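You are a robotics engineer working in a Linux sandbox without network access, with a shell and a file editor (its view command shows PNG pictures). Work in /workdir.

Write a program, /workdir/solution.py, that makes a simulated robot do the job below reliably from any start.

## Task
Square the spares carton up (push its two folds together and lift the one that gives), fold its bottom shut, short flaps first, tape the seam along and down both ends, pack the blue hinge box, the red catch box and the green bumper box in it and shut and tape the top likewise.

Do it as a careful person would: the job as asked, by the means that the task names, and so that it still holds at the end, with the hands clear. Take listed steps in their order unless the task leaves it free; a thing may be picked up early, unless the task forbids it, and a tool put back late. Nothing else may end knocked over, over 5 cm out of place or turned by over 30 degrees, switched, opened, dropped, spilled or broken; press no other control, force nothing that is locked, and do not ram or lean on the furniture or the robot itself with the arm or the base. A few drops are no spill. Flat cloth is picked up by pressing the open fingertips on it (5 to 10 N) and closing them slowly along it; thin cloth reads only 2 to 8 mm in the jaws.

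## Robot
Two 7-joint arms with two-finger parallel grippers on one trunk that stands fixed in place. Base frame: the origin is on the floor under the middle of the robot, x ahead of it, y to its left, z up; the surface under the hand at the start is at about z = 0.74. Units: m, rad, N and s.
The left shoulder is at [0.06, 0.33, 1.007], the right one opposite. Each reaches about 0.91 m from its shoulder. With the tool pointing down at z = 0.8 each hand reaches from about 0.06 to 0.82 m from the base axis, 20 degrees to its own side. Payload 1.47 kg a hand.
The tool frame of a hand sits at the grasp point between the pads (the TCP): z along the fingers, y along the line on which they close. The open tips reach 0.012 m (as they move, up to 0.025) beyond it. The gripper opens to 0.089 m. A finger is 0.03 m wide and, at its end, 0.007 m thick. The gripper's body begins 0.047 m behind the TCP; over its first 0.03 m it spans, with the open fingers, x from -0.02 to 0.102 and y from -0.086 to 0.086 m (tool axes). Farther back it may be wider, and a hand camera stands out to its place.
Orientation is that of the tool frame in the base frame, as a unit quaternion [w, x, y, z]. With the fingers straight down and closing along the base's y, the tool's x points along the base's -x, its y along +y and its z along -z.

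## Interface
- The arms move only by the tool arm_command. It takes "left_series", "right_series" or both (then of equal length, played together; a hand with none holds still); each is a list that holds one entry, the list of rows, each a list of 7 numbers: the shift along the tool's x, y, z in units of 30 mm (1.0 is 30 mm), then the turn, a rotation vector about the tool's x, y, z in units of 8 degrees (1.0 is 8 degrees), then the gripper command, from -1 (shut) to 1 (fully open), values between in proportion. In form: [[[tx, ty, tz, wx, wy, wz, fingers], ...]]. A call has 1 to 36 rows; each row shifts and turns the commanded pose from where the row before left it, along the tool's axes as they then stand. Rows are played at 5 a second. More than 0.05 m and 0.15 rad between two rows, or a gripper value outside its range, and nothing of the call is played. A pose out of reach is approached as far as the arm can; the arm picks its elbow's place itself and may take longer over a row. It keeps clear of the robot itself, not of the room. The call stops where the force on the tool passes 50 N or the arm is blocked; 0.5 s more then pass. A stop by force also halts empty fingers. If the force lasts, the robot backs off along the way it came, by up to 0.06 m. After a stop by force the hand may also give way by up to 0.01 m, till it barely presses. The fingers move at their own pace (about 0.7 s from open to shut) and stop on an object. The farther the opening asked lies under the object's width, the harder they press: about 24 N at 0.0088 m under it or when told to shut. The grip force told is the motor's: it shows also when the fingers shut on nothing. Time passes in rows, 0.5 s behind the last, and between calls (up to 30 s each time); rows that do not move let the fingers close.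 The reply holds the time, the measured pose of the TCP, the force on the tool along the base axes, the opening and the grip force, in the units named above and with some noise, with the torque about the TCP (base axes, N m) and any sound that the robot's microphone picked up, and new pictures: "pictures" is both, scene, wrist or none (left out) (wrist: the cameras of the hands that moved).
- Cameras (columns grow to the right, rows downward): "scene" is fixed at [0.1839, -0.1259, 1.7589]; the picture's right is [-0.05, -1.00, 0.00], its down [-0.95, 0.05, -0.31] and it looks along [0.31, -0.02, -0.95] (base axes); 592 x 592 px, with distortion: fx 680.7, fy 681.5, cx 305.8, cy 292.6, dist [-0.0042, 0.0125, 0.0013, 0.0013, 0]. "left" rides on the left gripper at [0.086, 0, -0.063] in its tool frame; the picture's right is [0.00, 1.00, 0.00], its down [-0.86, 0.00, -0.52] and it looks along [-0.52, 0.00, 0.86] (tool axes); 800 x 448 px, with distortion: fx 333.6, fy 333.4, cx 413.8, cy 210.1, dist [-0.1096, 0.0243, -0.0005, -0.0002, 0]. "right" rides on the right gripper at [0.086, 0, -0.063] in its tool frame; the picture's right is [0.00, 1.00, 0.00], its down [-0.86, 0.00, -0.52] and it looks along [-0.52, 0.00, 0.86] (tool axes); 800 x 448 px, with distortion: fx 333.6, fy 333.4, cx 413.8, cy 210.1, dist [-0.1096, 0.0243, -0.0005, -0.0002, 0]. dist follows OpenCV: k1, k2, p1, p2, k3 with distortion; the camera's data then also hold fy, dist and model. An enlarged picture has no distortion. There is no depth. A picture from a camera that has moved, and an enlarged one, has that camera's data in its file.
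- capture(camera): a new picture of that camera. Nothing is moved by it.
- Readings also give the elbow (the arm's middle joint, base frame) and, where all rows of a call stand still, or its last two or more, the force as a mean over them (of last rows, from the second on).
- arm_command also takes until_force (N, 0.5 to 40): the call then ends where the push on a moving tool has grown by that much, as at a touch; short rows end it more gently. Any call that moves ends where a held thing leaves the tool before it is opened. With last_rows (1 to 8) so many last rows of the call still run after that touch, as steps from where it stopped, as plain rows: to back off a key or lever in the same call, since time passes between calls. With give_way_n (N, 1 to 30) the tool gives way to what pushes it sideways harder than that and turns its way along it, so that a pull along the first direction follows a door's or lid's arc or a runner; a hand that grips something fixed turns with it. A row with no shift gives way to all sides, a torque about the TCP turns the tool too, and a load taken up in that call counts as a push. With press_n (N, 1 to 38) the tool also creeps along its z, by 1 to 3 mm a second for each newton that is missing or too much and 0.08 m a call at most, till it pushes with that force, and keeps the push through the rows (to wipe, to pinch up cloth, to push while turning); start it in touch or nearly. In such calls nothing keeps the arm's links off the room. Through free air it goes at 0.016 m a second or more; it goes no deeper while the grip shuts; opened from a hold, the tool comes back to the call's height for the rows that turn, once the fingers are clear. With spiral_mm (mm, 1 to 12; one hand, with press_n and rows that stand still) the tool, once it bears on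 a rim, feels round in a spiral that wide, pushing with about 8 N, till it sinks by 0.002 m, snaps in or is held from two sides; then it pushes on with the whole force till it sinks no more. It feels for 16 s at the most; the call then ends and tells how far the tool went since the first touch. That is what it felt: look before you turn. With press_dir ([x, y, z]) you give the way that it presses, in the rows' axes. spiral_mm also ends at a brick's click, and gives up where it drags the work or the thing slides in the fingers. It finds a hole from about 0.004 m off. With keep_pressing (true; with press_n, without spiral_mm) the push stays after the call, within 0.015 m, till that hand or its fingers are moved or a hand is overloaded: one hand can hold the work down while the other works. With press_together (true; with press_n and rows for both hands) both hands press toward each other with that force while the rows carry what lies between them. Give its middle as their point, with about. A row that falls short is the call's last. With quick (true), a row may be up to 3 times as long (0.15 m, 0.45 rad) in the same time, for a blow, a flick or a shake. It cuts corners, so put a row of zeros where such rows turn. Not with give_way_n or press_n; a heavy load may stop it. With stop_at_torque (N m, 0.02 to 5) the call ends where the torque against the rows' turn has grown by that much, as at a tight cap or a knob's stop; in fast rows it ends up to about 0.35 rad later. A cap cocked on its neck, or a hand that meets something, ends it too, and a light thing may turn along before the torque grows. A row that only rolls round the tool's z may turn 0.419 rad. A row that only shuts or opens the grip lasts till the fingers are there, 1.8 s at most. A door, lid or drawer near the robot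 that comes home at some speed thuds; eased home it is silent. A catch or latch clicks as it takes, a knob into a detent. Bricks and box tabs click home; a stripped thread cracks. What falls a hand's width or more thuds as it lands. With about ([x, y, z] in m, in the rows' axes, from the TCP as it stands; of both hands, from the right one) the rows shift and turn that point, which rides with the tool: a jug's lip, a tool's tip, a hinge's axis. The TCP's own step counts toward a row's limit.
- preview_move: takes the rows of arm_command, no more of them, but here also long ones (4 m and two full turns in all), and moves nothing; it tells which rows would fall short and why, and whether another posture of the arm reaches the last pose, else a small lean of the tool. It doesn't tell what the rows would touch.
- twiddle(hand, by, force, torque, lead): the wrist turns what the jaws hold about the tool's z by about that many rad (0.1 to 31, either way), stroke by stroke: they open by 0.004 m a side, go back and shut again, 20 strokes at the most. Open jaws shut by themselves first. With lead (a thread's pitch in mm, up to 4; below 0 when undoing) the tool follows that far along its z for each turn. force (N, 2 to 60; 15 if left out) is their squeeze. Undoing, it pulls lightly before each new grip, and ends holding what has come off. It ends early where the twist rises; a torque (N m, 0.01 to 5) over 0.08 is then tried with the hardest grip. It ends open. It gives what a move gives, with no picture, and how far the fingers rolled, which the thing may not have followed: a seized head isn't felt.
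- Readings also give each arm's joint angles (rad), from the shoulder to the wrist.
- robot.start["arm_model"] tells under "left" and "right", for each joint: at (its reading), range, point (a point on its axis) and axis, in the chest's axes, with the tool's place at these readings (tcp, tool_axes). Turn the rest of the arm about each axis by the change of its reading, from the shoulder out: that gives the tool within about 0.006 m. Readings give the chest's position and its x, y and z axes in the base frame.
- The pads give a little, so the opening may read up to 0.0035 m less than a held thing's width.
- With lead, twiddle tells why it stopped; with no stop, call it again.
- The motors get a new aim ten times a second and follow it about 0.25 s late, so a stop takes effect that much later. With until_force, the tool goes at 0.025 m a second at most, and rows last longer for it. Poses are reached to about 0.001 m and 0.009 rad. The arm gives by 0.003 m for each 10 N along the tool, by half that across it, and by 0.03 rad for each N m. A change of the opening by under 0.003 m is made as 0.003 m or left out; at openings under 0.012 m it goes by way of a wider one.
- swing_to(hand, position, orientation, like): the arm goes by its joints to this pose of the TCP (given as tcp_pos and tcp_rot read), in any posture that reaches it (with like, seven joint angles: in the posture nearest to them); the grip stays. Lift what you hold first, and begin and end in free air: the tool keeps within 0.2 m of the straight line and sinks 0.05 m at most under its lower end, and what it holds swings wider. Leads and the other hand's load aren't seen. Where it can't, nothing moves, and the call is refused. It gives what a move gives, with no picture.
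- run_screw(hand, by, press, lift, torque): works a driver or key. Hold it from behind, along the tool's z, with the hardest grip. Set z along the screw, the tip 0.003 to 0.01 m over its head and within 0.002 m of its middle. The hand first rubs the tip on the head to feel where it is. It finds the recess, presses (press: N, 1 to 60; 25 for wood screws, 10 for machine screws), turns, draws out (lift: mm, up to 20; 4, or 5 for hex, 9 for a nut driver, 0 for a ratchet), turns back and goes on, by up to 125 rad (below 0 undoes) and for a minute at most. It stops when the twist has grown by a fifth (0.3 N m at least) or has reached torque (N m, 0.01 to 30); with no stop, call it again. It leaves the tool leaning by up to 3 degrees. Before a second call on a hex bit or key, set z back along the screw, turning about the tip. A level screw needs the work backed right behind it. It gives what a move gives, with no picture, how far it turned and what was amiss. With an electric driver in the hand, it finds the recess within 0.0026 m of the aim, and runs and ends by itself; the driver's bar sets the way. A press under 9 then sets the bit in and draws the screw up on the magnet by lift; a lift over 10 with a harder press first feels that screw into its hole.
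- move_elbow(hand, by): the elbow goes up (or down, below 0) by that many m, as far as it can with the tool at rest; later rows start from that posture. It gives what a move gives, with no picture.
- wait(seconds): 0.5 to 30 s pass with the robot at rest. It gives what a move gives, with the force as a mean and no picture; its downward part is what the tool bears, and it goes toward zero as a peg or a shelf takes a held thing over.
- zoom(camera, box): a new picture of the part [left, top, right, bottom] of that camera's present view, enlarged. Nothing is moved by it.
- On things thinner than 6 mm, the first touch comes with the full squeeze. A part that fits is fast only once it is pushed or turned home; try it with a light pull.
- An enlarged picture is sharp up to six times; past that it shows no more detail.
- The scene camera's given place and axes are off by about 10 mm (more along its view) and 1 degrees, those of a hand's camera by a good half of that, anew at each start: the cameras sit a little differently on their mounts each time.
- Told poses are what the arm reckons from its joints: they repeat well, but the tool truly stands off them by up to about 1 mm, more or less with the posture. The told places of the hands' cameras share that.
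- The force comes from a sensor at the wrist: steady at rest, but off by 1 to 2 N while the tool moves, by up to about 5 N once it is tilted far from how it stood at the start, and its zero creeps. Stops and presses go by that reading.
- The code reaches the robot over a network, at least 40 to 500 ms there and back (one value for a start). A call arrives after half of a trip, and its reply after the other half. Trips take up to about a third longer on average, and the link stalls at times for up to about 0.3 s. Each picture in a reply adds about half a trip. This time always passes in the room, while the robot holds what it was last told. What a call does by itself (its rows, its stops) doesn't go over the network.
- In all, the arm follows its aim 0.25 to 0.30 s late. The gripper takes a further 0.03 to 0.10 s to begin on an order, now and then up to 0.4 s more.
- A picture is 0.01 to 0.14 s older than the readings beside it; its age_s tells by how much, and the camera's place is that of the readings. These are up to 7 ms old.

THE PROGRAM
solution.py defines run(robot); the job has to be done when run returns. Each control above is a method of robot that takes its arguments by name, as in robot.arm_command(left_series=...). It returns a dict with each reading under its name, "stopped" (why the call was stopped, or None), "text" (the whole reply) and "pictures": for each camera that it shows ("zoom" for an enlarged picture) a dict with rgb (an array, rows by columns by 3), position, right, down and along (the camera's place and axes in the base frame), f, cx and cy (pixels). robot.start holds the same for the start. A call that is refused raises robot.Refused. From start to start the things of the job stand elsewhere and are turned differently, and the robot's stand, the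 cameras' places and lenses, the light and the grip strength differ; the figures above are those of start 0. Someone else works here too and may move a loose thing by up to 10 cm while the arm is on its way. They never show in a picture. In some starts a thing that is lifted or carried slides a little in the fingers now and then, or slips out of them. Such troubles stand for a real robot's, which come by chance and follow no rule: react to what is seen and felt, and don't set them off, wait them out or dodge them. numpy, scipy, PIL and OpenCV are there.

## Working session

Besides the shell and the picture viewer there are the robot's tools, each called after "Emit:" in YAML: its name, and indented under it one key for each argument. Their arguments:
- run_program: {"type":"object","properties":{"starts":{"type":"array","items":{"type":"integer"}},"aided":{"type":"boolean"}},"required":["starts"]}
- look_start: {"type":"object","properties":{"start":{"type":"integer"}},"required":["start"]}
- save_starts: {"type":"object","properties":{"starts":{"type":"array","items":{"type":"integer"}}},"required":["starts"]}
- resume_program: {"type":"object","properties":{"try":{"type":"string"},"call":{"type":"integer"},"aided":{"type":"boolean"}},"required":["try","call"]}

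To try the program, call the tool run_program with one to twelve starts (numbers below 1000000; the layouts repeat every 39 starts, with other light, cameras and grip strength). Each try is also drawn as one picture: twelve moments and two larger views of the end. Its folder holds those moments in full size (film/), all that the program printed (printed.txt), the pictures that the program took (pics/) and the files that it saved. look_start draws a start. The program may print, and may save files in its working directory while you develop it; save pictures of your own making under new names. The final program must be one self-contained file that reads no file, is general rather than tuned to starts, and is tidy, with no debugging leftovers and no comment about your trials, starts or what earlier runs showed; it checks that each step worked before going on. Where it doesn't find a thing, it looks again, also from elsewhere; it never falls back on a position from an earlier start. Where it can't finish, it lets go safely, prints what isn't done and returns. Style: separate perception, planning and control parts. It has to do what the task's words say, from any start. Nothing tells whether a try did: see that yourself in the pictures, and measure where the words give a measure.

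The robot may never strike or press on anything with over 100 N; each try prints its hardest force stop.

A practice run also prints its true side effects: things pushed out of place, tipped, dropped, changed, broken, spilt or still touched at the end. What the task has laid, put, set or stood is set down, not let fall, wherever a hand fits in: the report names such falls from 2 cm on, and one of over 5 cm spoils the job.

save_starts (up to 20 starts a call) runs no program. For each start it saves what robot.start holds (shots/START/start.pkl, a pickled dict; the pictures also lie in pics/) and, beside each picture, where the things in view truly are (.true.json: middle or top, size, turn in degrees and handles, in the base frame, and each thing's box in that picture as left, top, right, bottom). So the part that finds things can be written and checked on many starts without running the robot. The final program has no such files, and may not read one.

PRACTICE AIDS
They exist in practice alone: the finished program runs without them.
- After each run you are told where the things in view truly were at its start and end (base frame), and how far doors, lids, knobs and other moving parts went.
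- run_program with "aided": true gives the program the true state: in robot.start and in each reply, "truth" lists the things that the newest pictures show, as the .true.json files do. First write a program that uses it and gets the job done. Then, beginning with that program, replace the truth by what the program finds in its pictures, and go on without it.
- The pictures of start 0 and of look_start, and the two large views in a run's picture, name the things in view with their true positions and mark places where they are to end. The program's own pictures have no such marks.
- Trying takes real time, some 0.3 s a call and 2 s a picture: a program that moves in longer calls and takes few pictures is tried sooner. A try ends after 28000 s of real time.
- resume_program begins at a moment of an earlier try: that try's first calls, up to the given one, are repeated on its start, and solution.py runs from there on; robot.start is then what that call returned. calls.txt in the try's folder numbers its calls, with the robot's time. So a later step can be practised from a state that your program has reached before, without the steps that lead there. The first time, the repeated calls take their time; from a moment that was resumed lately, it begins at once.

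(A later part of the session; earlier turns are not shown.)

```bash
cd /workdir; cat prog/p2_planning.py
```

```text
# ======================================================================================
# Planning: the arms' kinematics
# ======================================================================================

USUAL_POSTURE = np.array([0.0, 0.3, 0.0, 1.6, 0.0, 1.2, 0.0])


class ArmModel:
    """Tells which poses an arm reaches, and which way round its wrist has to turn to get there."""

    def __init__(self, start, hand):
        data = start["arm_model"][hand]
        origin, chest = np.array(start["chest position"]), np.array(start["chest axes"])
        self.zero = np.array(data["at"])
        self.low, self.high = np.array(data["range"]).T
        self.low[5] = -0.35  # the arm does not follow a line on which its wrist would flip over
        self.points = origin + np.array(data["point"]) @ chest
        self.axes = np.array([unit(axis) for axis in data["axis"]]) @ chest
        x, _, z = np.array(data["tool_axes"]) @ chest
        self.tool = Pose(origin + np.array(data["tcp"]) @ chest, frame(z, x))
        self.shoulder = self.points[0]

    def chain(self, joints):
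        """The tool's pose, and a point on each joint's axis and that axis."""
        turn, shift = np.eye(3), np.zeros(3)
        points, axes = np.empty((7, 3)), np.empty((7, 3))
        for i, angle in enumerate(joints - self.zero):
            points[i], axes[i] = turn @ self.points[i] + shift, turn @ self.axes[i]
            step = rotation(axes[i] * angle)
            turn, shift = step @ turn, step @ (shift - points[i]) + points[i]
        return Pose(turn @ self.tool.p + shift, turn @ self.tool.R), points, axes

    def solve(self, goal, joints, rounds=50):
        """The joint angles for `goal` that are found from `joints`, elbow high, and the error that is left."""
        for i in range(rounds):
            tool, points, axes = self.chain(joints)
            error = np.r_[goal.p - tool.p, 0.3 * rotation_vector(goal.R @ tool.R.T)]
            jacobian = np.vstack([np.cross(axes, tool.p - points).T, 0.3 * axes.T])
            inverse = jacobian.T @ np.linalg.inv(jacobian @ jacobian.T + 1e-4 * np.eye(6))
            step = inverse @ error * min(1.0, 0.1 / (norm(error) + 1e-9))
            if i < 0.7 * rounds:
                wish = np.maximum(0, self.low + 0.4 - joints) - np.maximum(0, joints - self.high + 0.4)
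                wish[:3] += 0.5 * np.cross(axes[:3], points[3] - points[:3])[:, 2]
                step += wish - inverse @ jacobian @ wish
            joints = np.clip(joints + step * min(1.0, 0.4 / (abs(step).max() + 1e-9)), self.low, self.high)
        return joints, norm(error)

    def posture(self, goal, near=USUAL_POSTURE):
        """The best joint angles for `goal` near the given ones, and the error that is left."""
        def cost(solution):
            joints, error = solution
            leeway = min(0.3, (joints - self.low).min(), (self.high - joints).min())
            return 1000 * error + abs(joints - near) @ [1, 1, 1, 1, 0.7, 0.5, 0.2] - 5 * leeway
        return min((self.solve(goal, np.r_[near[:4], np.clip(near[4] + roll, -3, 3), near[5], twist])
                    for roll in (0, 1.5, -1.5) for twist in (-2, 0, 2)), key=cost)

    def reaches(self, goal, leeway=0.025):
        """Whether `goal` is in reach, with some length of arm and some turn of the joints to spare."""
        joints, error = self.posture(goal.moved(unit(goal.p - self.shoulder) * leeway))
        return error < 1e-3 and min((joints - self.low).min(), (self.high - joints).min()) > 0.15

    def reaches_easily(self, goal):
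        """Whether it reaches `goal` with its wrist well bent, where a short move needs no wide turn of a joint."""
        joints, _ = self.posture(goal)
        return joints[5] > 0.3 and abs(joints[4]) < 2.0 and self.reaches(goal)

    def follows(self, path):
        """Whether the arm gets down to the first pose, and from each to the next, without a change of posture."""
        joints, _ = self.posture(path[0])
        for pose in [path[0].moved(Z * HOVER)] + path:
            joints, error = self.solve(pose, joints)
            if error > 1e-3 or min((joints - self.low).min(), (self.high - joints).min()) < 0.15:
                return False
        return True

    def within_reach(self, goal):
        """`goal`, drawn in toward the shoulder if the arm is too short for it."""
        inward = unit((self.shoulder - goal.p) * [1, 1, 0])
        while norm(goal.backed(0.2).p - self.shoulder) > 0.62 and not self.reaches(goal, 0.01):
            goal = goal.moved(inward * 0.03)
        return goal

    def transit(self, start, goal, joints, goal_joints):
        """Rows along the straight line to `goal`, turned as the joints would turn the tool; or None."""
        count = 2
        while count < 100:
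            rows = [Pose(start.p + (goal.p - start.p) * s, self.chain(joints + (goal_joints - joints) * s)[0].R, goal.gap)
                    for s in np.arange(1, count) / count] + [goal]
            turns = [norm(rotation_vector(a.R.T @ b.R)) for a, b in zip([start] + rows, rows)]
            if norm(goal.p - start.p) / count < 0.045 and max(turns) < 0.14:
                return rows
            count += 1 + count // 6
        return None


def is_contorted(joints, planned):
    """Whether the wrist has gone round the other way than planned, or the shoulder has wound itself up."""
    return abs(joints[4] - planned[4]) > 2.5 or abs(joints[0] - joints[2]) > 2.6


# ======================================================================================
# Planning: where the work is done, and where to look from
# ======================================================================================

# The carton's places: at each of them both arms reach all that they have to do there.
FOR_SQUARING = Carton(LYING, np.array([0.525, -0.03]), rad(-109), FLAT_CORNER)
FOR_TURNING = Carton(LYING, np.array([0.50, -0.06]), rad(-102))
FOR_TAPING = Carton(BOTTOM_UP, np.array([0.44, -0.18]), rad(-127))
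HOVER = 0.10  # the height above a grasp from which the hand takes a last look
LOOK_BEARING = {"left": rad(75), "right": rad(-60)}
ASIDE = {"left": Pose(np.array([0.34, 0.47, 1.12]), leaning(-X, 0.0), OPEN),
         "right": Pose(np.array([0.40, -0.42, 1.06]), leaning(-X, 0.0), OPEN)}


def look_pose(target, bearing, out, up):
    """The pose whose camera, `out` from the target toward `bearing` and `up` above it, looks at it."""
    axes = leaning(-level(bearing), math.atan2(out, up) - CAMERA_PITCH)
    return Pose(target + level(bearing) * out + Z * up - axes @ CAMERA_PLACE, axes, OPEN)


def looks_at(target, turn=0.0, out=0.27, up=0.33):
    """Poses for both hands to look at something from either side; `turn` brings them round toward the robot."""
    target = np.clip(target, [0.38, -0.25, TABLE], [0.58, 0.1, 1.0])
    return {hand: look_pose(target, LOOK_BEARING[hand] - SIDE[hand] * turn, out, up) for hand in HANDS}


def overviews(ahead):
    """Poses from which the two cameras see the table from above, `ahead` of the robot."""
    return {hand: look_pose(on_table([ahead, y]), 0.0, 0.0, 0.48) for hand, y in (("left", 0.18), ("right", -0.33))}


# ======================================================================================
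# Planning: the carton
# ======================================================================================

SQUEEZE_GAP, CLAMP_GAP, STRADDLE_GAP = 0.05, 0.06, 0.065
CLAMP_SLOPE = rad(35)


def next_slide(carton):
    """The flat carton after one more slide toward the place for squaring; a wide turn takes two."""
    turn = wrap(FOR_SQUARING.heading - carton.heading)
    heading = carton.heading + (turn if abs(turn) < rad(60) else turn / 2)
    return replace(FOR_SQUARING, xy=(FOR_SQUARING.middle - level(heading) * WIDTH / 2)[:2], heading=heading)


def drag_path(carton, goal):
    """Each hand's waypoints for sliding the carton to `goal`, pressed flat under its shut fingertips."""
    carton = replace(carton, corner=FLAT_CORNER)
    turn = wrap(goal.heading - carton.heading)
    skew = -pi / 2 - turn / 2 - carton.heading  # keeps the hands side by side all the way
    spread = 1 / max(abs(cos(skew)) / 0.14, abs(sin(skew)) / 0.10)
    stages = [(carton.middle, carton.heading)]
    stages += [(goal.middle, carton.heading + turn * s) for s in np.linspace(0, 1, 2 + int(abs(turn) / rad(10)))]
    paths = {}
    for hand in HANDS:
        axes = leaning(level(SIDE[hand] * rad(25)), rad(22), level(-SIDE[hand] * rad(20)))
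        paths[hand] = [fingertips_at(middle + level(heading + skew) * SIDE[hand] * spread + Z * 0.012, axes, SHUT)
                       for middle, heading in stages]
    return paths


def at_fold(carton, hand, lean, distance=0.0):
    """The hand behind its fold of the lying carton, the heels of its fingertips on the table.

    The lean sets how high the leading edges of the fingertips are.
    """
    inward = -SIDE[hand] * carton.along
    fold = on_table(carton.xy) - inward * (LENGTH / 2 + (WIDTH if hand == "right" else 0.0))
    edge = fold - inward * distance + Z * 2 * FINGER_HALF_WIDTH * sin(lean)
    return fingertips_at(edge, leaning(inward, lean), SQUEEZE_GAP, x=-FINGER_HALF_WIDTH)


def lifted_fold(carton, corner):
    """Where the fold that gives is when the carton has opened to the angle `corner`."""
    return on_table(carton.xy, CARD) + carton.along * (LENGTH / 2 + WIDTH * cos(corner)) + Z * WIDTH * sin(corner)


def lift_path(carton, touching, squeeze, corners):
    """Each hand's waypoints, from the poses where they touch the folds; `squeeze` eases as the carton opens."""
    paths = {hand: [] for hand in HANDS}
    for corner in corners:
        share = np.interp(corner, np.radians([4, 7, 10, 15, 25, 40]), [1.0, 0.9, 0.73, 0.45, 0.23, 0.08])
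        below_fold = np.interp(corner, np.radians([25, 50]), [0.0, 0.004])
        rise = lifted_fold(carton, corner) - lifted_fold(carton, FLAT_CORNER) - Z * below_fold
        paths["left"].append(touching["left"].moved(carton.along * squeeze * share))
        paths["right"].append(touching["right"].moved(rise - carton.along * squeeze * share))
    return paths


def backstop(carton, corner):
    """The left hand at the foot of its end wall, leaning back so that the wall can come over."""
    lean, lift = rad(44), 0.002
    height = 2 * FINGER_HALF_WIDTH * sin(lean) + lift - CARD
    inward = min(0.019, (height * cos(corner) - CARD) / sin(corner))
    return at_fold(carton, "left", lean, -inward).moved(Z * lift)


def straddle(carton, corner, pressing):
    """The right hand astride the lifted fold: one finger behind the end wall, the other over the upper wall."""
    lean = rad(25)
    axes = leaning(-carton.along, lean, carton.across)
    depth = STRADDLE_GAP * sin(lean) + pressing
    tip = (lifted_fold(carton, corner) + (carton.along + Z) * CARD
           - Z * depth - carton.along * depth * min(math.tan(lean), 1 / math.tan(corner)))
    return fingertips_at(tip, axes, STRADDLE_GAP, y=math.copysign(STRADDLE_GAP / 2, axes[:, 1] @ carton.along))


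def on_folds(carton, corner):
    """Both hands as they push the lying carton over; as it gets stiffer, the right one keeps it from rearing up."""
    pressing = np.interp(corner, np.radians([35, 65]), [-0.005, 0.003])
    return {"left": backstop(carton, corner), "right": straddle(carton, corner, pressing)}


def clamp(middle, heading, roll, spread=0.0):
    """Both hands with their fingertips on the end walls, or `spread` away; they turn the carton by `roll`."""
    up = Z * cos(roll) + level(heading + pi / 2) * sin(roll)
    poses = {}
    for hand in HANDS:
        outward = SIDE[hand] * level(heading)
        axes = frame(-outward * cos(CLAMP_SLOPE) - up * sin(CLAMP_SLOPE), -up)
        poses[hand] = fingertips_at(middle + outward * (LENGTH / 2 + CARD + spread), axes, CLAMP_GAP,
                                    x=-FINGER_HALF_WIDTH)
    return poses


def next_carry(carton, stance):
    """The carton after one more carry on its way to stand for taping, and the angles between which the hands roll."""
    same, swapped = carton.flaps, np.roll(carton.flaps, 4)
    if carton.stance == stance:
        return replace(FOR_TAPING, stance=stance, flaps=same), np.radians([15, 15])
    if carton.stance == BOTTOM_UP:
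        return replace(FOR_TURNING, flaps=swapped), np.radians([20, -70])
    if stance == BOTTOM_UP:
        return replace(FOR_TAPING, flaps=swapped), np.radians([-68, 22])
    return replace(FOR_TURNING, stance=UPRIGHT, flaps=same), np.radians([45, -45])


def carry_path(carton, goal, rolls, spread):
    """Each hand's waypoints for taking the clamped carton to just above `goal`, rolling from one angle to the other."""
    turn = wrap(goal.heading - carton.heading)
    height = 0.16 if rolls[0] != rolls[1] else carton.middle[2] - TABLE + 0.015
    stages = [clamp(on_table(carton.xy + (goal.xy - carton.xy) * s, height), carton.heading + turn * s,
                    rolls[0] + (rolls[1] - rolls[0]) * s, spread) for s in np.linspace(0, 1, 13)]
    return together(stages + [clamp(goal.middle + Z * 0.008, goal.heading, rolls[1], spread)])


def on_flap(wall, angle, radius, axes, side=1):
    """Shut fingertips on the outer (1) or inner (-1) side of a wall's upper flap, `radius` from the crease."""
    flap = flap_of(wall, angle)
    _, face, way = flap.axes.T
    clear = CARD / 2 + FINGER_HALF_WIDTH * abs(face @ axes[:, 0]) + FINGER_THICKNESS * abs(face @ axes[:, 1])
    return fingertips_at(flap.middle + way * (radius - FLAP / 2) + face * side * clear, axes, SHUT)


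def on_short_flaps(carton, angle):
    walls = {hand: carton.walls()[i] for hand, i in SHORT_FLAPS.items()}
    return {hand: on_flap(wall, angle, 0.052, leaning(-wall.axes[:, 1], rad(20))) for hand, wall in walls.items()}


def on_long_flaps(carton, angle, radius=0.05):
    walls = {hand: carton.walls()[i] for hand, i in LONG_FLAPS.items()}
    return {hand: on_flap(wall, angle, radius, leaning(-wall.axes[:, 1], rad(40), -carton.along))
            for hand, wall in walls.items()}


def inside_long_flaps(carton, angle):
    walls = {hand: carton.walls()[i] for hand, i in LONG_FLAPS.items()}
    return {hand: on_flap(wall, angle, 0.056, leaning(-wall.axes[:, 1], rad(22), -carton.along), side=-1)
            for hand, wall in walls.items()}


def sweep(poses_at, start, end):
    """Each hand's path through the poses that belong to the angles from `start` to `end`."""
    return together([poses_at(angle) for angle in np.linspace(start, end, 2 + int(abs(end - start) / rad(8)))])


def together(stages):
    """Each hand's path through a list of poses for both."""
    return {hand: [stage[hand] for stage in stages] for hand in stages[0]}


def shifted(poses, shift):
    return {hand: pose.moved(shift) for hand, pose in poses.items()}


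def parted(poses, carton, distance):
    """The poses with each hand that much farther out toward its end of the carton."""
    return {hand: pose.moved(SIDE[hand] * carton.along * distance) for hand, pose in poses.items()}


# ======================================================================================
# Planning: the tape gun
# ======================================================================================

# The hand in the gun's axes. It leans so that the handle rests against its body and the gun cannot droop.
GUN_HOLD = Pose(GUN_GRIP, leaning(X, rad(47), X))
GUN_GAP = 0.05


def above_gun(gun):
    return gun.place.then(GUN_HOLD).moved(Z * 0.12).backed(0.03).opened(OPEN)


def gun_overview(gun):
    """A pose from which the right camera sees the whole gun."""
    return look_pose(on_table(np.clip(gun.xy, [0.42, -0.55], [0.7, -0.1])), 0.0, 0.0, 0.36)


def taping_pose(carton, hold, along, up, tilt, across=0.0):
    """The hand's pose with the roller `along` the seam and `up` from its middle; the handle leads by `tilt`."""
    nose = -Z * cos(tilt) - carton.along * sin(tilt)
    axes = frame(carton.across, nose)
    roller = carton.top + carton.along * along + carton.across * across + Z * up
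    return Pose(roller + axes @ (hold.p - GUN_ROLLER), axes @ hold.R)


def carrying_pose(carton):
    """The hand's pose with the gun hanging nose down over the table beside the carton, and higher than that."""
    return taping_pose(carton, GUN_HOLD, 0.05, 0.085, rad(32), 0.14)


# A place with room to turn a gun that has fallen, and how it lies there before it is turned over.
FOR_FLIPPING = Gun.lying(np.array([0.58, -0.48]), pi, UPSIDE_DOWN)


def on_handle(gun, along, turn, lean):
    """The hand on the lying gun's handle; `turn` is from the nose to the way in which its tips lead."""
    ahead = level(gun.heading + turn)
    return Pose(on_table(gun.place.apply(GUN_GRIP * Y + X * along), 0.032), leaning(ahead, lean, ahead))


def rescue_paths(gun, home):
    """Waypoints for a hand on the handle of the fallen gun that bring it nearer to lying at home; the best first."""
    if gun.is_at(FOR_FLIPPING, 0.03, rad(15)):  # end over end, swivelling between the pads
        yield [on_handle(gun, -0.13, pi, rad(lean)).moved(level(gun.heading) * toward_nose + Z * up)
               for toward_nose, up, lean in ((0.0, 0.0, 10), (0.02, 0.12, 10), (0.06, 0.24, 10), (0.10, 0.31, 10),
                                             (0.12, 0.32, 65), (0.14, 0.25, 60), (0.20, 0.17, 50), (0.245, 0.08, 45),
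                                             (0.26, 0.003, 40))]
    turn = wrap((home if gun.stance == RIGHT_WAY_UP else FOR_FLIPPING).heading - gun.heading)
    xy = home.xy if gun.stance == RIGHT_WAY_UP and abs(turn) < rad(45) else FOR_FLIPPING.xy
    for share, lean, way in itertools.product((1.0, 0.5, 0.25), np.radians([10, 30]), (0.0, pi)):
        stages = [gun] + [Gun.lying(xy, gun.heading + turn * share * s, gun.stance) for s in np.linspace(0, 1, 9)]
        start, *slide = [on_handle(stage, GUN_HANDLE.middle[0], way, lean) for stage in stages]
        tipped = Pose(start.p + Z * 0.012, rotation(-level(gun.heading) * rad(50)) @ start.R)
        yield [start] + ([tipped] if gun.stance == ON_EDGE else slide)


# ======================================================================================
# Planning: the boxes
# ======================================================================================

PACKING_DEPTH, MOVING_DEPTH = 0.013, 0.024  # how far below a box's top the fingertips go
PACKING_LEAN = rad(9)  # keeps the camera clear of the carton's side
FINGER_ROOM = 0.008
# Where the boxes go along the carton, in turn, and how far the hand rolls to keep its knuckles off the end wall.
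SLOTS = [(-0.060, rad(22)), (0.062, rad(-22)), (0.002, 0.0)]


@dataclass(frozen=True)
class Grasp:
    """A way to take a box: the hand, the turn of its camera from the box's length, its lean and its depth."""
    hand: str
    turn: float
    lean: float
    depth: float

    def width(self, box):
        return box.size[1 if abs(sin(self.turn)) < 0.5 else 0]

    def pose(self, box):
        ahead = level(box.heading + self.turn)
        height = max(box.size[2] - self.depth, 0.006 + FINGER_HALF_WIDTH * sin(self.lean))
        tips = on_table(box.xy, height) + ahead * 0.012 * sin(self.lean)
        pose = fingertips_at(tips, leaning(ahead, self.lean, ahead), self.width(box))
        return pose.opened(min(self.width(box) + 2 * FINGER_ROOM, OPEN))


def distance_to_box(point, box):
    offset = abs(rotation(Z * box.heading)[:2, :2].T @ (point[:2] - box.xy))
    return norm(np.maximum(offset - np.array(box.size[:2]) / 2, 0))


def finger_clearance(grasp, box, others):
    """How near the open fingers come to the other boxes."""
    pose = grasp.pose(box)
    ahead = level(box.heading + grasp.turn)
    corners = [on_table(box.xy) + pose.R[:, 1] * side * (pose.gap / 2 + 0.02) + ahead * x
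               for side in (-1, 1) for x in (FINGER_HALF_WIDTH, 0.0, -FINGER_HALF_WIDTH - 0.03 * sin(grasp.lean))]
    if grasp.lean > rad(45):  # the hand's body comes down to the boxes' height
        corners += [on_table(box.xy - [x, y] @ np.array([ahead, pose.R[:, 1]])[:, :2])
                    for x in (0.06, 0.09, 0.12) for y in (-0.03, 0.0, 0.03)]
    return min((distance_to_box(corner, other) for corner in corners for other in others), default=1.0)


def choose_grasp(box, others, models, hands, turns, leans, depth):
    """The most upright grasp that is in reach and has room for the fingers, or None."""
    def awkwardness(grasp):
        outward = unit(on_table(box.xy) - on_table(models[grasp.hand].shoulder))
        return grasp.lean + 0.1 * hands.index(grasp.hand) - 0.1 * level(box.heading + grasp.turn) @ outward
    for grasp in sorted((Grasp(*way, depth) for way in itertools.product(hands, turns, leans)), key=awkwardness):
        if grasp.width(box) < OPEN - 0.01 and finger_clearance(grasp, box, others) > 0.003 and all(
                models[grasp.hand].reaches(pose) for pose in (grasp.pose(box), grasp.pose(box).moved(Z * HOVER))):
            return grasp
    return None


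def packing_grasp(box, others, models):
    return choose_grasp(box, others, models, ("left",), (0.0, pi), [PACKING_LEAN], PACKING_DEPTH)


def moving_grasp(box, others, models):
    return choose_grasp(box, others, models, HANDS, np.radians([0, 180, 90, -90]), np.radians([10, 25, 40, 52]), MOVING_DEPTH)


def distance_between(a, b):
    return min(distance_to_box(corner, q) for p, q in ((a, b), (b, a)) for corner in p.blocks()[0].corners())


def in_the_way(box, carton):
    """Whether the box lies where the carton is to be slid and squared, or where the left hand works at it."""
    goal = FOR_SQUARING
    start = replace(carton, corner=FLAT_CORNER).middle if carton.stance == LYING else goal.middle
    outlines = [Box("card", (start + (goal.middle - start) * s)[:2], carton.heading, FLAT_SIZE)
                for s in np.linspace(0.2, 1, 9)]
    discs = [(goal.middle, 0.222)] + [(goal.middle - goal.along * distance, 0.065) for distance in (0.20, 0.25, 0.30)]
    return (any(distance_to_box(middle, box) < radius for middle, radius in discs)
            or any(distance_between(box, outline) < 0.02 for outline in outlines))


def parking(box, grasp, others, carton, models):
    """The box at the nearest free place beside the work, where the left hand can take it later; or None."""
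    spots = [xy for xy in grid((0.39, 0.70), (0.15, 0.31), 0.016) if all(norm(xy - other.xy) > 0.115 for other in others)]
    for xy in sorted(spots, key=lambda xy: norm(xy - box.xy) - 2 * xy[1]):
        for ahead in np.radians([10, 55, 100]):
            place = replace(box, xy=xy, heading=ahead - grasp.turn)
            if (not in_the_way(place, carton) and finger_clearance(grasp, place, others) > 0.01 and all(
                    models[grasp.hand].reaches_easily(grasp.pose(place).moved(Z * up)) for up in (0.0, HOVER))):
                return place
    return None


def pull_path(box, model):
    """Where shut fingertips press on a far box, and where they draw it to; they lean no more than they must."""
    outward = unit(on_table(box.xy) - on_table(model.shoulder))

    def pose_at(point):
        poses = [fingertips_at(point, leaning(outward, rad(lean), outward), SHUT, x=-FINGER_HALF_WIDTH)
                 for lean in range(10, 61, 10)]
        return next(filter(model.reaches, poses), poses[-1])
    top = on_table(box.xy, box.size[2]) + outward * 0.004
    return pose_at(top), pose_at(top - outward * 0.15)


def packing_path(carton, grasp, box, slot):
    """The hand's poses above the carton, and when the box that it holds meets the carton's floor."""
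    along, roll = slot
    placed = replace(box, xy=carton.xy + carton.along[:2] * along, heading=carton.heading + pi / 2 - grasp.turn)
    pose = grasp.pose(placed).moved(Z * 2 * CARD)
    edge = on_table(placed.xy, 2 * CARD) + carton.along * math.copysign(box.size[1] / 2, roll)
    turn = rotation(carton.across * roll)
    pose = Pose(edge + turn @ (pose.p - edge), turn @ pose.R)
    return pose.moved(Z * 0.19 + carton.along * 0.03 * np.sign(roll)), pose


def spreading_pose(carton):
    """Shut fingertips between the two boxes at the carton's ends."""
    tips = on_table(carton.xy, 0.021) + carton.along * SLOTS[2][0]
    return fingertips_at(tips, leaning(carton.across, PACKING_LEAN, carton.across), SHUT)
```

```bash
cd /workdir; cat prog/dev.py; cat tools/mk.py; cat tools/tt.py; cat tools/tp.py; cat tools/ls.sh
```

```text
# ================= DEV HARNESS (not part of the final program) =================
import base64, pickle, time, traceback, os, functools, sys
from scipy.optimize import least_squares
LOGF = open('log.txt', 'w'); JLOG = open('joints.txt', 'w')
def log(*a): print(*a, file=LOGF, flush=True)
def f3(v, n=3): return '(' + ','.join(('%.' + str(n) + 'f') % x for x in v) + ')'
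def show(t):
    if isinstance(t, Carton): return f"{t.stance} {f3(t.xy,4)} h{math.degrees(t.heading):.1f} a{math.degrees(t.corner):.1f} {f3(np.degrees(t.flaps),0)}"
    if isinstance(t, Box): return f"{t.colour} {f3(t.xy,4)} h{math.degrees(t.heading):.1f}" + ('' if t.size == BOX_SIZES[t.colour] else ' ON SIDE')
    if isinstance(t, Gun): return f"gun {f3(t.place.p,4)} h{math.degrees(t.heading):.1f}" + ('' if t.stance == RIGHT_WAY_UP else ' ' + t.stance)
    if isinstance(t, Pose): return f"pose {f3(t.p,4)} z{f3(t.R[:,2])}"
    return str(t)
class Spy:
    def __init__(s, r, n, model):
        s._r = r; s.n = n; s.start = dict(r.start); s.Refused = r.Refused; s.job = None; s.truth = None
        if model: s.start.update(model)
    def __getattr__(s, name):
        def call(**k):
            try: r = getattr(s._r, name)(**k)
            except s.Refused as e: s.n += 1; log(f'[{s.n}] {name} REFUSED {e}'); raise
            s.n += 1; s.truth = r.get('truth')
            if name in ('capture', 'zoom'): return r
            B = np.c_[s.job.carton.along, s.job.carton.across, Z] if s.job and s.job.carton else np.eye(3)
            o = f"[{s.n}] {r['clock']:.0f}s " + (name if name != 'arm_command' else 'x%d' % len([v for kk, v in k.items() if 'series' in kk][0][0]))
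            for h in HANDS:
                F = B.T @ r[h + '_ft_force']
                if h + '_series' in k or norm(F) > 4 or k.get('hand') == h:
                    o += f" |{h[0]} F{f3(F,1)}"
                    if s.job and h + '_series' in k:
                        e = B.T @ (np.array(r[h + '_tcp_pos']) - s.job.arms.aim[h].p) * 1000
                        if norm(e) > 1.5: o += f" e{f3(e,0)}"
                        w, x, y, z = r[h + '_tcp_rot']; e = np.degrees(B.T @ rotation_vector(Rotation.from_quat([x, y, z, w]).as_matrix() @ s.job.arms.aim[h].R.T))
                        if norm(e) > .8: o += f" r{f3(e,1)}"
                    if r[h + '_gripper_force'] > 3 and r[h + '_finger_gap'] > .003: o += ' g%.1f' % (r[h + '_finger_gap'] * 1000)
            odd = [l for l in r['text'].split('\n') if not l.startswith(('left_', 'right_', 'chest', 'clock', 'left joints', 'right joints'))]
            if odd: o += ' !! ' + ' '.join(odd).replace('approached as far as the arm can', '').replace('the force on the tool changed by as much as was asked', 'touch').split('; the commanded')[0][:160]
            if 'out of reach' in r['text'] or name in ('swing_to', 'move_elbow'): o += ''.join(f" {h[0]}q{f3(r[h + '_joint angles'],2)} el{f3(r[h + '_elbow'],2)}" for h in HANDS if h + ' hand out' in r['text'] or k.get('hand') == h)
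            log(o); JLOG.write(f"{s.n} " + ' '.join(f3(r[h + '_joint angles'],2) + f3(r[h + '_elbow'],2) for h in HANDS) + '\n'); JLOG.flush(); return r
        return call

def things(views):
    return {t['name']: t for v in views for t in (getattr(v, 'truth', None) or v.picture.get('truth') or [])}
def true_carton(views, guess):
    T = {k.replace('spares carton', '').strip(): t for k, t in things(views).items() if 'carton' in k}
    if guess is None or guess.stance == LYING and not guess.flaps.any():
        t = T['inside']; h = rad(t['yaw'])
        a = rad(T['left wall']['now']) if 'left wall' in T else (rad(180 - T['back wall']['now']) if 'back wall' in T else guess.corner)
        return Carton(LYING, np.array(t['top'][:2]) + .045 * level(h + pi / 2)[:2], h if guess is None else guess.heading + wrap(h - guess.heading), a)
    F = [t for k, t in T.items() if k.endswith('flap')]; P = np.array([t['pivot'] for t in F])
    def hinges(c): return np.array([w.middle + e * w.axes[:, 2] * w.half[2] for e in (1, -1) for w in c.walls()])
    def res(v):
        H = hinges(guess.with_parameters(np.r_[v, guess.flaps])); d = P[:, None] - H[None]
        return np.r_[d[np.arange(len(P)), np.linalg.norm(d, axis=2).argmin(1)].ravel(), 1e-3 * (v[3] - guess.corner)]
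    v0 = guess.parameters()[:4].copy(); v0[:2] += (P.mean(0) - guess.middle)[:2] * (len(P) == 8)
    r = least_squares(res, v0); c = guess.with_parameters(np.r_[r.x, guess.flaps]); fl = guess.flaps.copy()
    for t, i in zip(F, np.linalg.norm(P[:, None] - hinges(c)[None], axis=2).argmin(1)): fl[i] = rad(t['now'])
    if abs(r.fun).max() > .004: log('   truth misfit', len(P), abs(r.fun).max())
    return replace(c, flaps=fl)
def true_box(views, colour):
    t = [t for k, t in things(views).items() if k.startswith(colour) and 'box' in k]
    if t and t[0]['tilt'] > 3: log('   box tilted', t[0])
    return Box(colour, np.array(t[0]['centre'][:2]), rad(t[0]['yaw']), BOX_SIZES[colour]) if t else None
def true_gun(views):
    t = next((t for k, t in things(views).items() if 'tape gun' in k), None)
    return Gun.lying(np.array(t['centre'][:2]), rad(t['yaw']), [RIGHT_WAY_UP, ON_EDGE, UPSIDE_DOWN][round(t['tilt'] / 90)]) if t else None
def true_hold(view):
    t = next((t for k, t in things([view]).items() if 'tape gun' in k), None); p, R = view.tool.p, view.tool.R
    if not t: return None
    c = R.T @ (np.array(t['centre']) - p); h = R.T @ (np.array(t['handles'][0]) - p)
    v = GUN_HOLD.R.T @ Y; u = c - h; u = unit(u - v * (u @ v)); G = np.c_[u, v, np.cross(u, v)]
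    return Pose(-G.T @ c, G.T)

SPY = None
COUNT = {}
def enc(o):
    if isinstance(o, (Carton, Box, Gun, Pose, Grasp, Camera)): return ('@', type(o).__name__, {k: enc(v) for k, v in o.__dict__.items()})
    if isinstance(o, dict): return {k: enc(v) for k, v in o.items()}
    if isinstance(o, list): return [enc(v) for v in o]
    return o
def dec(o):
    if isinstance(o, tuple) and len(o) == 3 and isinstance(o[0], str) and o[0] == '@': return globals()[o[1]](**{k: v for k, v in dec(o[2]).items() if k != 'side'})
    if isinstance(o, dict): return {k: dec(v) for k, v in o.items()}
    if isinstance(o, list): return [dec(v) for v in o]
    return o
def keep(tag, views, **more):
    os.makedirs('looks', exist_ok=True)
    for v in views:
        f = f"looks/v{v.picture['n']:04d}.pkl"
        if not os.path.exists(f): pickle.dump(dict(v.picture, rgb=cv2.imencode('.png', v.picture['rgb'])[1], tool=enc(v.tool)), open(f, 'wb'))
    pickle.dump(dict(tag=tag, more=enc(more), views=[v.picture['n'] for v in views], cameras=enc(SPY.job.scene.cameras)),
                open(f'looks/{SPY.n:04d}_{tag}_{len(os.listdir("looks"))}.pkl', 'wb'))
_picture = Arms.picture
def picture(self, hand):
    p = _picture(self, hand); return dict(p, truth=self.robot.truth, hand=hand, n=self.robot.n)
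Arms.picture = picture
def diff(a, b):
    if b is None or a is None: return ''
    if isinstance(a, Carton):
        return f" ERR {f3(np.c_[a.along, a.across][:2].T @ (a.xy - b.xy) * 1000, 1)} h{math.degrees(wrap(a.heading - b.heading)):.1f} a{math.degrees(a.corner - b.corner):.1f} true{f3(np.degrees(b.flaps[:4]), 0)}"
    if isinstance(a, Box): return f" ERR {f3((a.xy - b.xy) * 1000, 1)} h{math.degrees(wrap(a.heading - b.heading, pi)):.1f}"
    if isinstance(a, Gun): return f" ERR {f3((a.xy - b.xy) * 1000, 1)} h{math.degrees(wrap(a.heading - b.heading)):.1f} {b.stance * (b.stance != a.stance)}"
    return f" ERR {f3((a.p - b.p) * 1000, 1)} r{f3(np.degrees(rotation_vector(a.R @ b.R.T)), 1)}"
def watched(name, truth):
    f = globals()[name]
    def g(views, *a, **k):
        t0 = time.process_time(); r = f(views, *a, **k); dt = time.process_time() - t0
        vs = list(views) if isinstance(views, (list, tuple)) else [views]
        if not vs: return r
        o = f"{show(r[0])} s={r[1]:.2f}" if isinstance(r, tuple) else str(r if not isinstance(r, list) else np.round(r, 2))
        if things(vs) and truth:
            try: o += diff(r[0], truth(vs, r[0], *a, **k))
            except Exception as e: o += f' (no truth {e!r})'
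        log(f'  >> {name}[{len(vs)}] {o} {dt:.1f}s'); keep(name, vs, args=list(a), kw=k, result=r[0] if isinstance(r, tuple) else r); return r
    globals()[name] = g
watched('find_flat_carton', lambda v, r, *a: true_carton(v, r))
watched('find_carton', lambda v, r, *a: true_carton(v[-1:], replace(r, flaps=r.flaps + 1e-9)))
watched('find_box', lambda v, r, colour, c: true_box(v, colour))
watched('find_gun', lambda v, r: true_gun(v))
watched('find_gun_hold', lambda v, r, *a: true_hold(v[0]))
watched('find_box_again', lambda v, r, box: true_box(v, box.colour))
for _n in ('find_tape', 'shows_inside'): watched(_n, None)

def pack_state(job):
    return dict(job=enc({k: v for k, v in job.__dict__.items() if k not in ('arms', 'scene')}), aim=enc(job.arms.aim), loads=job.arms.loads,
                scene=enc({k: v for k, v in job.scene.__dict__.items() if k != 'arms'}), n=job.arms.robot.n,
                model={k: job.arms.robot.start[k] for k in ('arm_model', 'chest position', 'chest axes')})
def where(e): return '>'.join(f.name for f in traceback.extract_tb(e.__traceback__) if f.name not in ('g', 'run', 'persist'))
def traced(name, f):
    @functools.wraps(f)
    def g(self, *a, **k):
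        if name == 'let_go':
            e = sys.exc_info()[1]; log('!!!! RETRY', repr(e), where(e)); print('retry @%d' % SPY.n, e, '|', where(e)); snap(self, .3)
            SPY.retries += 1
            if SPY.retries > DEV['retries']: raise KeyboardInterrupt
        COUNT[name, str(a[:1])[:14]] = COUNT.get((name, str(a[:1])[:14]), 0) + 1
        if COUNT[name, str(a[:1])[:14]] > 5 + DEV['retries'] and name not in ('lead_gun', 'park_boxes', 'bring_carton', 'put_box'): print('loop in', name); raise KeyboardInterrupt
        log(f'-- {name}', *[show(x) for x in a if not isinstance(x, (dict, list)) and not callable(x)], f'@{self.arms.robot.n}')
        pickle.dump(pack_state(self), open(f'states/{self.arms.robot.n:04d}.pkl', 'wb'))
        return f(self, *a, **k)
    return g
os.makedirs('states', exist_ok=True)
for _n, _f in list(vars(Job).items()):
    if callable(_f) and not _n.startswith('_') and _n not in ('steps', 'persist', 'go_over', 'is_unhandy', 'step_aside', 'hold_flap', 'hover_at_box', 'hover'): setattr(Job, _n, traced(_n, _f))
def snap(job, half=.22, at=None):
    if not job.carton: return
    r = job.arms.robot; cam = dict(position=np.array([.184, -.126, 1.759]), right=np.array([-.05, -1, 0]), down=np.array([-.95, .05, -.31]), along=np.array([.31, -.02, -.95]))
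    if 'scene' in r.start.get('pictures', {}): cam = {k: np.array(r.start['pictures']['scene'][k]) for k in cam}
    d = (job.carton.middle if at is None else at) - cam['position']; z = d @ cam['along']; k = min(half * 680 / z, 295)
    u = np.clip(300 + 680 * (d @ cam['right']) / z, k, 592 - k); v = np.clip(296 + 680 * (d @ cam['down']) / z, k, 592 - k)
    r.zoom(camera='scene', box=[int(u - k), int(v - k), int(u + k), int(v + k)])
    log('   snap', ' '.join(f"{''.join(w[:2] if i == 0 else w[0] for i, w in enumerate(t['name'].split()[2:]))}={t['now']:.0f}" for t in r.truth or [] if 'now' in t),
        *[f"{t['name'][:3]}{f3(np.c_[job.carton.along, job.carton.across, Z].T @ (np.array(t['centre']) - on_table(job.carton.xy)))}y{(t['yaw'] - math.degrees(job.carton.heading)) % 180:.0f}t{t['tilt']:.0f}" for t in r.truth or [] if t['name'].endswith(' box') and norm(np.array(t['centre'][:2]) - job.carton.xy) < .15])
def run(robot):
    global SPY
    st = pickle.loads(base64.b64decode(DEV['state'])) if DEV['state'] else None
    SPY = spy = Spy(robot, st['n'] if st else 0, st and st['model']); job = Job(spy); spy.job = job; spy.retries = 0; t0 = time.process_time()
    if st: job.__dict__.update(dec(st['job'])); job.arms.aim = dec(st['aim']); job.arms.loads = st['loads']; job.scene.__dict__.update(dec(st['scene']))
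    try:
        if 'experiment' in globals(): experiment(job)
        else:
            for i, (name, step) in list(enumerate(job.steps()))[DEV['first']:DEV['last']]:
                log(f'==== step {i} {name} @{spy.n}'); job.persist(step)
        log('FINISHED'); print('finished @%d' % spy.n)
    except KeyboardInterrupt: log('FAILED too many retries')
    except Exception as e:
        log('FAILED', ''.join(traceback.format_exception(e)[-4:]) if not isinstance(e, Failure) else repr(e) + ' in ' + where(e))
        print('FAILED', repr(e), where(e))
        try: snap(job, .3)
        except Exception: pass
    pickle.dump(pack_state(job), open(f'states/{spy.n:04d}.pkl', 'wb')); log('end @%d cpu %.0f' % (spy.n, time.process_time() - t0))
#!/usr/bin/env python3
"""mk.py final | mk.py [-t] [-s TRY:CALL] [-f first] [-l last] [-x exp.py]"""
import sys,argparse,base64,glob,os,py_compile
os.chdir('/workdir')
src=''.join(open(f).read() for f in sorted(glob.glob('prog/p[0-9]*.py')))
if sys.argv[1:]!=['final']:
    a=argparse.ArgumentParser(); a.add_argument('-r',type=int,default=6); a.add_argument('-s'); a.add_argument('-f',type=int,default=0); a.add_argument('-l',type=int,default=99); a.add_argument('-x'); a=a.parse_args()
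    st=None
    if a.s:
        t,n=a.s.split(':'); st=base64.b64encode(open(glob.glob(f'runs/{t}*/states/{int(n):04d}.pkl')[0],'rb').read()).decode()
    src+=f"\nDEV={dict(retries=a.r,state=st,first=a.f,last=a.l)!r}\n"+open('prog/dev.py').read()+(open(a.x).read() if a.x else '')
open('solution.py','w').write(src); py_compile.compile('solution.py',doraise=True); print('built',len(src.split('\n')))
#!/usr/bin/env python3
# one line per taping: right-hand push (N) and sounds per call
import sys,glob,re,numpy as np
for run in sys.argv[1:]:
  for f in sorted(glob.glob(f'/workdir/runs/{run}*/log.txt')):
    on=False
    for l in open(f):
        if l.startswith('-- lay_tape'): on=True; o=[]; base=None; hd=l.split()[3]
        elif on and l.startswith(('--','!!!!')): on=False; print(f.split('/')[-2],hd,' '.join(o))
        elif on and 'find_gun_hold' in l: o.append('H'+l.split()[3])
        elif on and l[0]=='[':
            m=re.search(r'x(\d+) .*\|r F\(([^)]*)\)',l)
            if not m: continue
            F=np.array(eval(m[2])); base=F if base is None else base; d=F-base
            g=re.search(r'\|r .* g([\d.]+)',l); g=float(g[1]) if g else 0
            s=''.join(w[0].upper() for w in re.findall('rip|snap|thud|crack',l))
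            o.append(('|' if int(m[1])>3 else '')+(f'{d[0]:.1f}' if abs(d[0])>abs(d[2]) else f'z{d[2]:.1f}')*bool(np.linalg.norm(d)>1.2)+s+('g%.1f'%g if g>22.25 else '') or '.')
# tape extents from the find_tape looks of a run: mm down each end, and a sheet
exec(open('/workdir/tools/V.py').read())
ims=[]
for run in sys.argv[1:]:
  for f in sorted(glob.glob(f'/workdir/runs/{run}*/looks/*find_tape*')):
    vs,m=load(f); carton=m['args'][0]; o=[]
    for outward in (-carton.along, carton.along):
        d=np.arange(0.004,0.1,0.002); pts=carton.top+outward*(LENGTH/2+CARD)-np.outer(d,Z)
        v=max(vs,key=lambda v:unit(v.eye.p-pts[0])@outward)
        c=tape_contrast(v,pts,carton.across); o.append(''.join('#' if x>.07 else '.' for x in c))
        # rectified wall
        a,b=np.meshgrid(np.arange(-.08,.08,.0007),np.arange(-.005,.11,.0007))
        P=carton.top+outward*(LENGTH/2+CARD)+a[...,None]*carton.across-b[...,None]*Z
        px=v.project(P).astype('f4'); ims.append(cv2.remap(v.raw['rgb'][...,::-1].copy(),px[...,0],px[...,1],cv2.INTER_CUBIC))
    a,b=np.meshgrid(np.arange(-.11,.11,.00096),np.arange(-.08,.08,.00096)); P=carton.top+a[...,None]*carton.along+b[...,None]*carton.across
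    v=vs[1]; px=v.project(P).astype('f4'); ims.append(cv2.remap(v.raw['rgb'][...,::-1].copy(),px[...,0],px[...,1],cv2.INTER_CUBIC))
    print(run,carton.stance,*o)
sheet([(255*(i/255.)**.75).astype('u1') for i in ims],6,232)
#!/bin/bash
# summary of a run: steps with time, perception results, oddities
d=$(ls -d runs/${1:-}* | tail -1)
awk '/^\[/{t=$2} /^--|^====|>>|!!!!|FAILED|REFUSED/{print t, $0; next} /!!|swing_to/{ if ($0 !~ /heard: (rip|snap)/ && $0 !~ /hand\): touch/) print }' $d/log.txt | grep -v -E "${2:-^$}" | sed -E 's/Grasp\(hand=.(l|r)[a-z]*., turn=([-0-9.]{1,4})[0-9]*, lean=([0-9.]{4})[0-9]*, depth=[0-9.]*\)/\1 t\2 l\3/; s/np.float64\(([-0-9.]{1,5})[0-9]*\)/\1/g' | cut -c1-190
```

```bash
cd /workdir; python3 tools/tt.py 070 061; sed -n '/^-- tape/,/^-- return_gun/p' runs/070_start109/log.txt | head -60 | cut -c1-200
```

```text
070_start109 (-0.0572,-0.0170,0.0032) | | -1.9 -3.1 -3.7 -3.9 |-3.6R |S |z2.1 z6.1R z13.8 z7.2 z8.8 |z6.2RRR z7.2 |z6.1RR |z6.8RR |z1.5 z1.2 z0.8 4.4R 5.8 |5.7R | . . . 1.7 4.2S | |
070_start109 (-0.0594,-0.0170,0.0031) | | . -2.7 -3.6 -4.3R |-4.3R | |z2.5 z6.9R z12.2 z8.9 |z6.5RRR |z4.1RR z7.4 z6.0 |z7.2RR | . z0.7 3.3R 6.8 |5.8R | . . . . 3.0S 3.8 | |
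070_start82 (-0.0600,-0.0170,0.0050) | | -2.0 -2.7 -2.9 -3.6R -4.0 |-4.8R | |z2.6 z9.1R |z5.4RRR z8.0 |z5.2RR |z5.8R | . . 2.7 5.8R |5.6Rg22.4 | . . . . 2.0S 3.7 | | |
070_start82 (-0.0609,-0.0170,0.0048) | | -1.5 -3.2 -3.4 -3.8 -4.3R |-4.7R | |z3.0 z8.8R z10.1 |z6.9RRR |z5.1RR z6.1 |z6.7RR | . . 2.5R 5.3 |4.7R | . . . . 1.7S 3.3 | |
070_start85 (-0.0579,-0.0170,0.0034) | | . -2.3 -2.9 -3.5 -4.0R |-4.2R | |z2.9 z8.5R z11.3 |z7.3RRR |z5.4RR |z6.5RR | . . 3.0 6.3Rg22.4 |5.6Rg22.4 | . . . . 3.0S | | |
070_start85 (-0.0570,-0.0170,0.0021) | | . -2.9 -3.6 -4.2 -4.4R -5.1 |-5.0Rg22.4 | |z2.1 z9.3R |z7.0RRR |z5.3RR |z5.5RR | . . 1.5 5.1R |5.3Rg22.4 | . . . . . 2.8S 3.9 | | |
070_start98 (-0.0595,-0.0170,0.0076) | | . -2.2 -2.4 -2.8 -3.9 |-3.4R |S |z3.3 z13.8 z7.4 z8.8 |z5.8 z8.8 z7.2 |z4.1 z6.7 |z5.7 | 2.0 2.7 2.5 4.5 6.0g22.4 |5.3g22.4 | . . . . 2.9 | | |
070_start98 (-0.0592,-0.0170,0.0077) | | . -2.4 -2.9 -3.2 -3.3R -4.3 |-3.8R | |z2.7 z8.2R z11.0 |z7.4RRR |z6.4RR |z6.1RR | . . 3.4R 5.1 |5.2R | . . . . 2.5S 3.2 | | |
070_start98 (-0.0592,-0.0170,0.0079) | | . -1.6 -2.5 -3.1 -3.5R -4.1 |-4.4R | |z2.6 z9.5R |z7.2RRR |z5.3RR |z4.5RR | . . 3.4R 5.8 |5.9R | . . . . 2.7S 4.5 | |
061_start66 (-0.0583,-0.0170,0.0024) | | . -1.8 -2.9 -3.5 -3.6R -4.3 |-4.6R | |z2.6 z8.1R z10.6 |z7.3RRR |z6.3RR |z5.8RR | . . 4.2R 6.2 |5.7R | . . . . 3.4S | | |
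061_start66 (-0.0594,-0.0170,0.0010) | | . -2.1 -2.9 -3.7 -4.2R |-4.1R | |z2.6 z9.0R |z6.9RRR |z5.4RR |z5.9RR | . . 2.6 5.6R |4.6R | . . . . 2.6S 3.7 | | |
-- tape @165
[166] 427s x24 |l F(-2.1,-0.5,18.0) |r F(-0.1,-0.8,-1.9) g22.0
  >> find_gun_hold[1] pose (-0.0572,-0.0170,0.0032) z(0.739,0.000,-0.674) s=0.96 ERR (-0.9,0.6,0.2) r(0.0,-0.2,-0.0) 0.1s
-- lay_tape pose (-0.0572,-0.0170,0.0032) z(0.739,0.000,-0.674) @167
[168] 431s x10 |l F(-2.2,-0.6,18.3) |r F(-0.2,-0.5,-1.9) g22.0
[169] 434s x10 |l F(-2.2,-0.9,18.3) |r F(-0.1,0.3,-2.3) g22.0
[170] 435s x2 |l F(-2.2,-1.1,18.5) |r F(-2.1,0.2,-2.7) g22.0
[171] 436s x2 |l F(-2.0,-0.5,18.1) |r F(-3.3,0.2,-2.1) e(-2,-0,1) g22.0
[172] 438s x2 |l F(-2.0,-0.5,18.1) |r F(-3.9,0.2,-2.7) e(-2,0,2) r(-0.2,0.8,-0.2) g22.0
[173] 439s x2 |l F(-1.9,-0.5,18.0) |r F(-4.1,0.1,-2.1) e(-2,-0,1) r(-0.2,0.8,-0.2) g22.0
[174] 442s x9 |l F(-2.0,-0.6,18.1) |r F(-3.8,0.1,-1.7) e(-1,0,2) g22.0 !! heard: rip
[175] 444s x10 |l F(-2.1,-0.3,18.0) |r F(-0.1,-0.5,-1.9) g22.0 !! heard: snap
[176] 447s x8 |l F(-1.8,0.2,17.9) |r F(-0.2,-1.0,0.2) g22.0
[177] 448s x3 |l F(-1.9,0.4,17.6) |r F(0.1,-0.7,4.2) e(0,-1,2) g22.0 !! heard: rip
[178] 450s x2 |l F(-1.8,0.3,17.7) |r F(1.1,-0.9,11.9) e(-0,-1,5) g22.0
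[179] 451s x2 |l F(-1.8,0.1,17.8) |r F(-0.4,-0.4,5.3) e(-0,-1,2) g22.0
[180] 452s x2 |l F(-2.0,0.3,17.8) |r F(-0.2,-0.7,6.9) e(-0,-1,3) g22.0
[181] 458s x24 |l F(-1.8,0.1,17.6) |r F(-0.6,-0.9,4.3) e(-0,-0,1) g22.0 !! heard: rip, rip, rip
[182] 459s x2 |l F(-1.8,-0.1,17.9) |r F(-0.1,-1.1,5.3) e(-0,-0,3) g22.0
[183] 463s x14 |l F(-1.8,0.1,17.8) |r F(-0.4,-1.4,4.2) e(-0,-0,2) g22.0 !! heard: rip, rip
[184] 466s x11 |l F(-1.8,-0.1,18.0) |r F(-0.2,-1.0,4.9) e(-0,-1,2) r(-0.2,1.0,0.0) g22.0 !! heard: rip, rip
[185] 469s x9 |l F(-2.1,-1.2,18.8) |r F(-0.1,-1.1,-0.4) e(-0,-0,2) g22.0
[186] 470s x2 |l F(-1.8,-0.2,18.0) |r F(-0.1,-1.4,-0.7) e(0,-0,2) g22.0
[187] 471s x2 |l F(-1.8,-0.2,18.0) |r F(0.5,-1.2,-1.1) g22.0
[188] 472s x2 |l F(-2.0,-0.3,18.1) |r F(4.2,-1.4,-0.7) e(2,-0,2) r(-0.5,-1.1,-0.1) g22.0 !! heard: rip
[189] 474s x2 |l F(-1.9,-0.1,18.1) |r F(5.6,-1.7,-0.6) e(3,-0,2) r(-0.6,-1.5,-0.0) g22.0
[190] 476s x7 |l F(-1.9,0.1,18.0) |r F(5.5,-1.3,-0.1) e(2,1,2) r(-0.5,-1.4,-0.1) g22.0 !! heard: rip
[191] 479s x13 |l F(-1.8,-0.3,18.2) |r F(-0.1,-0.6,-1.5) e(-0,-1,2) g22.0
[192] 481s x2 |l F(-1.8,-0.1,17.9) |r F(-0.2,-0.8,-1.5) g22.0
[193] 482s x2 |l F(-1.8,0.1,17.8) |r F(-0.4,-0.7,-1.5) e(-0,-1,2) g22.0
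[194] 483s x2 |l F(-1.7,-0.0,17.9) |r F(-0.4,-0.9,-1.7) e(-1,-0,2) g22.0
[195] 484s x2 |l F(-1.9,0.0,17.8) |r F(1.5,-0.7,-1.8) e(0,-1,2) r(-0.6,-0.7,0.1) g22.0
[196] 486s x2 |l F(-1.8,0.1,17.9) |r F(4.0,-1.4,-0.1) e(1,-0,2) r(-0.6,-1.3,0.2) g22.0 !! heard: snap
[197] 489s x11 |l F(-1.8,-0.4,18.0) |r F(-0.3,-0.5,-2.1) e(-1,1,2) g22.0
[198] 491s x6 |l F(-1.6,-0.3,17.8) |r F(-0.3,-1.1,-1.5) e(-1,0,0) g22.0
[199] 493s x6 |l F(-0.1,0.3,-1.2)
-- return_gun @199
-- tape @360
[361] 924s x20 |l F(-1.8,1.2,19.4) |r F(-0.2,-0.7,-1.5) e(1,-1,0) g22.0
  >> find_gun_hold[1] pose (-0.0594,-0.0170,0.0031) z(0.736,0.000,-0.677) s=0.96 ERR (-1.3,-0.3,0.4) r(-0.0,-0.5,0.0) 0.1s
[363] 926s x2 |l F(-1.9,0.5,19.7) e(2,7,15) r(1.7,-0.5,0.1)
-- lay_tape pose (-0.0594,-0.0170,0.0031) z(0.736,0.000,-0.677) @363
[364] 928s x10 |l F(-1.2,0.4,19.7) |r F(0.1,-0.6,-1.7) g22.0
[365] 931s x10 |l F(-1.1,0.6,19.6) |r F(-0.1,0.1,-2.1) g22.0
[366] 933s x2 |l F(-1.1,0.5,19.8) |r F(-0.5,-0.1,-2.2) g22.0
[367] 934s x2 |l F(-1.1,0.8,19.6) |r F(-2.6,-0.4,-2.2) e(-2,-0,1) r(-0.3,1.0,0.0) g22.0
[368] 935s x2 |l F(-1.0,0.6,19.6) |r F(-3.5,-0.3,-2.0) e(-2,0,2) r(-0.0,1.3,0.1) g22.0
[369] 936s x2 |l F(-1.0,0.6,19.5) |r F(-4.2,0.0,-2.2) e(-2,0,2) r(-0.1,1.5,0.1) g22.0 !! heard: rip
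[370] 939s x9 |l F(-0.8,0.5,19.7) |r F(-4.2,-0.5,-0.9) e(-2,-1,2) r(-0.1,1.2,0.4) g22.0 !! heard: rip
[371] 942s x10 |l F(-1.1,0.1,19.7) |r F(-0.2,-0.4,-1.7) g22.0
[372] 944s x8 |l F(-1.0,0.6,19.5) |r F(-0.0,-1.1,0.8) g22.0
[373] 946s x3 |l F(-1.0,1.0,19.2) |r F(0.7,-1.2,5.2) e(-0,-0,2) g22.0 !! heard: rip
[374] 947s x2 |l F(-1.0,1.1,19.0) |r F(1.3,-1.2,10.5) e(-0,0,5) g22.0
[375] 948s x2 |l F(-1.0,1.0,19.3) |r F(0.9,-0.8,7.2) e(-1,-0,3) g22.0
[376] 954s x24 |l F(-0.9,1.0,19.1) |r F(-0.6,-1.1,4.8) e(-1,-1,1) r(0.1,0.8,-0.3) g22.0 !! heard: rip, rip, rip
[377] 958s x14 |l F(-0.9,0.8,19.3) |r F(-0.3,-1.2,2.4) g22.0 !! heard: rip, rip
[378] 959s x2 |l F(-0.9,1.0,19.0) |r F(0.1,-1.4,5.7) r(0.0,1.2,-0.1) g22.0
[379] 960s x2 |l F(-1.0,0.9,19.2) |r F(-0.5,-1.4,4.3) r(0.0,1.1,-0.1) g22.0
[380] 963s x11 |l F(-1.0,0.9,19.0) |r F(0.5,-1.8,5.5) r(-0.1,1.2,-0.2) g22.0 !! heard: rip, rip
[381] 966s x9 |l F(-0.9,0.7,19.3) |r F(0.2,-1.5,-1.0) g22.0
```

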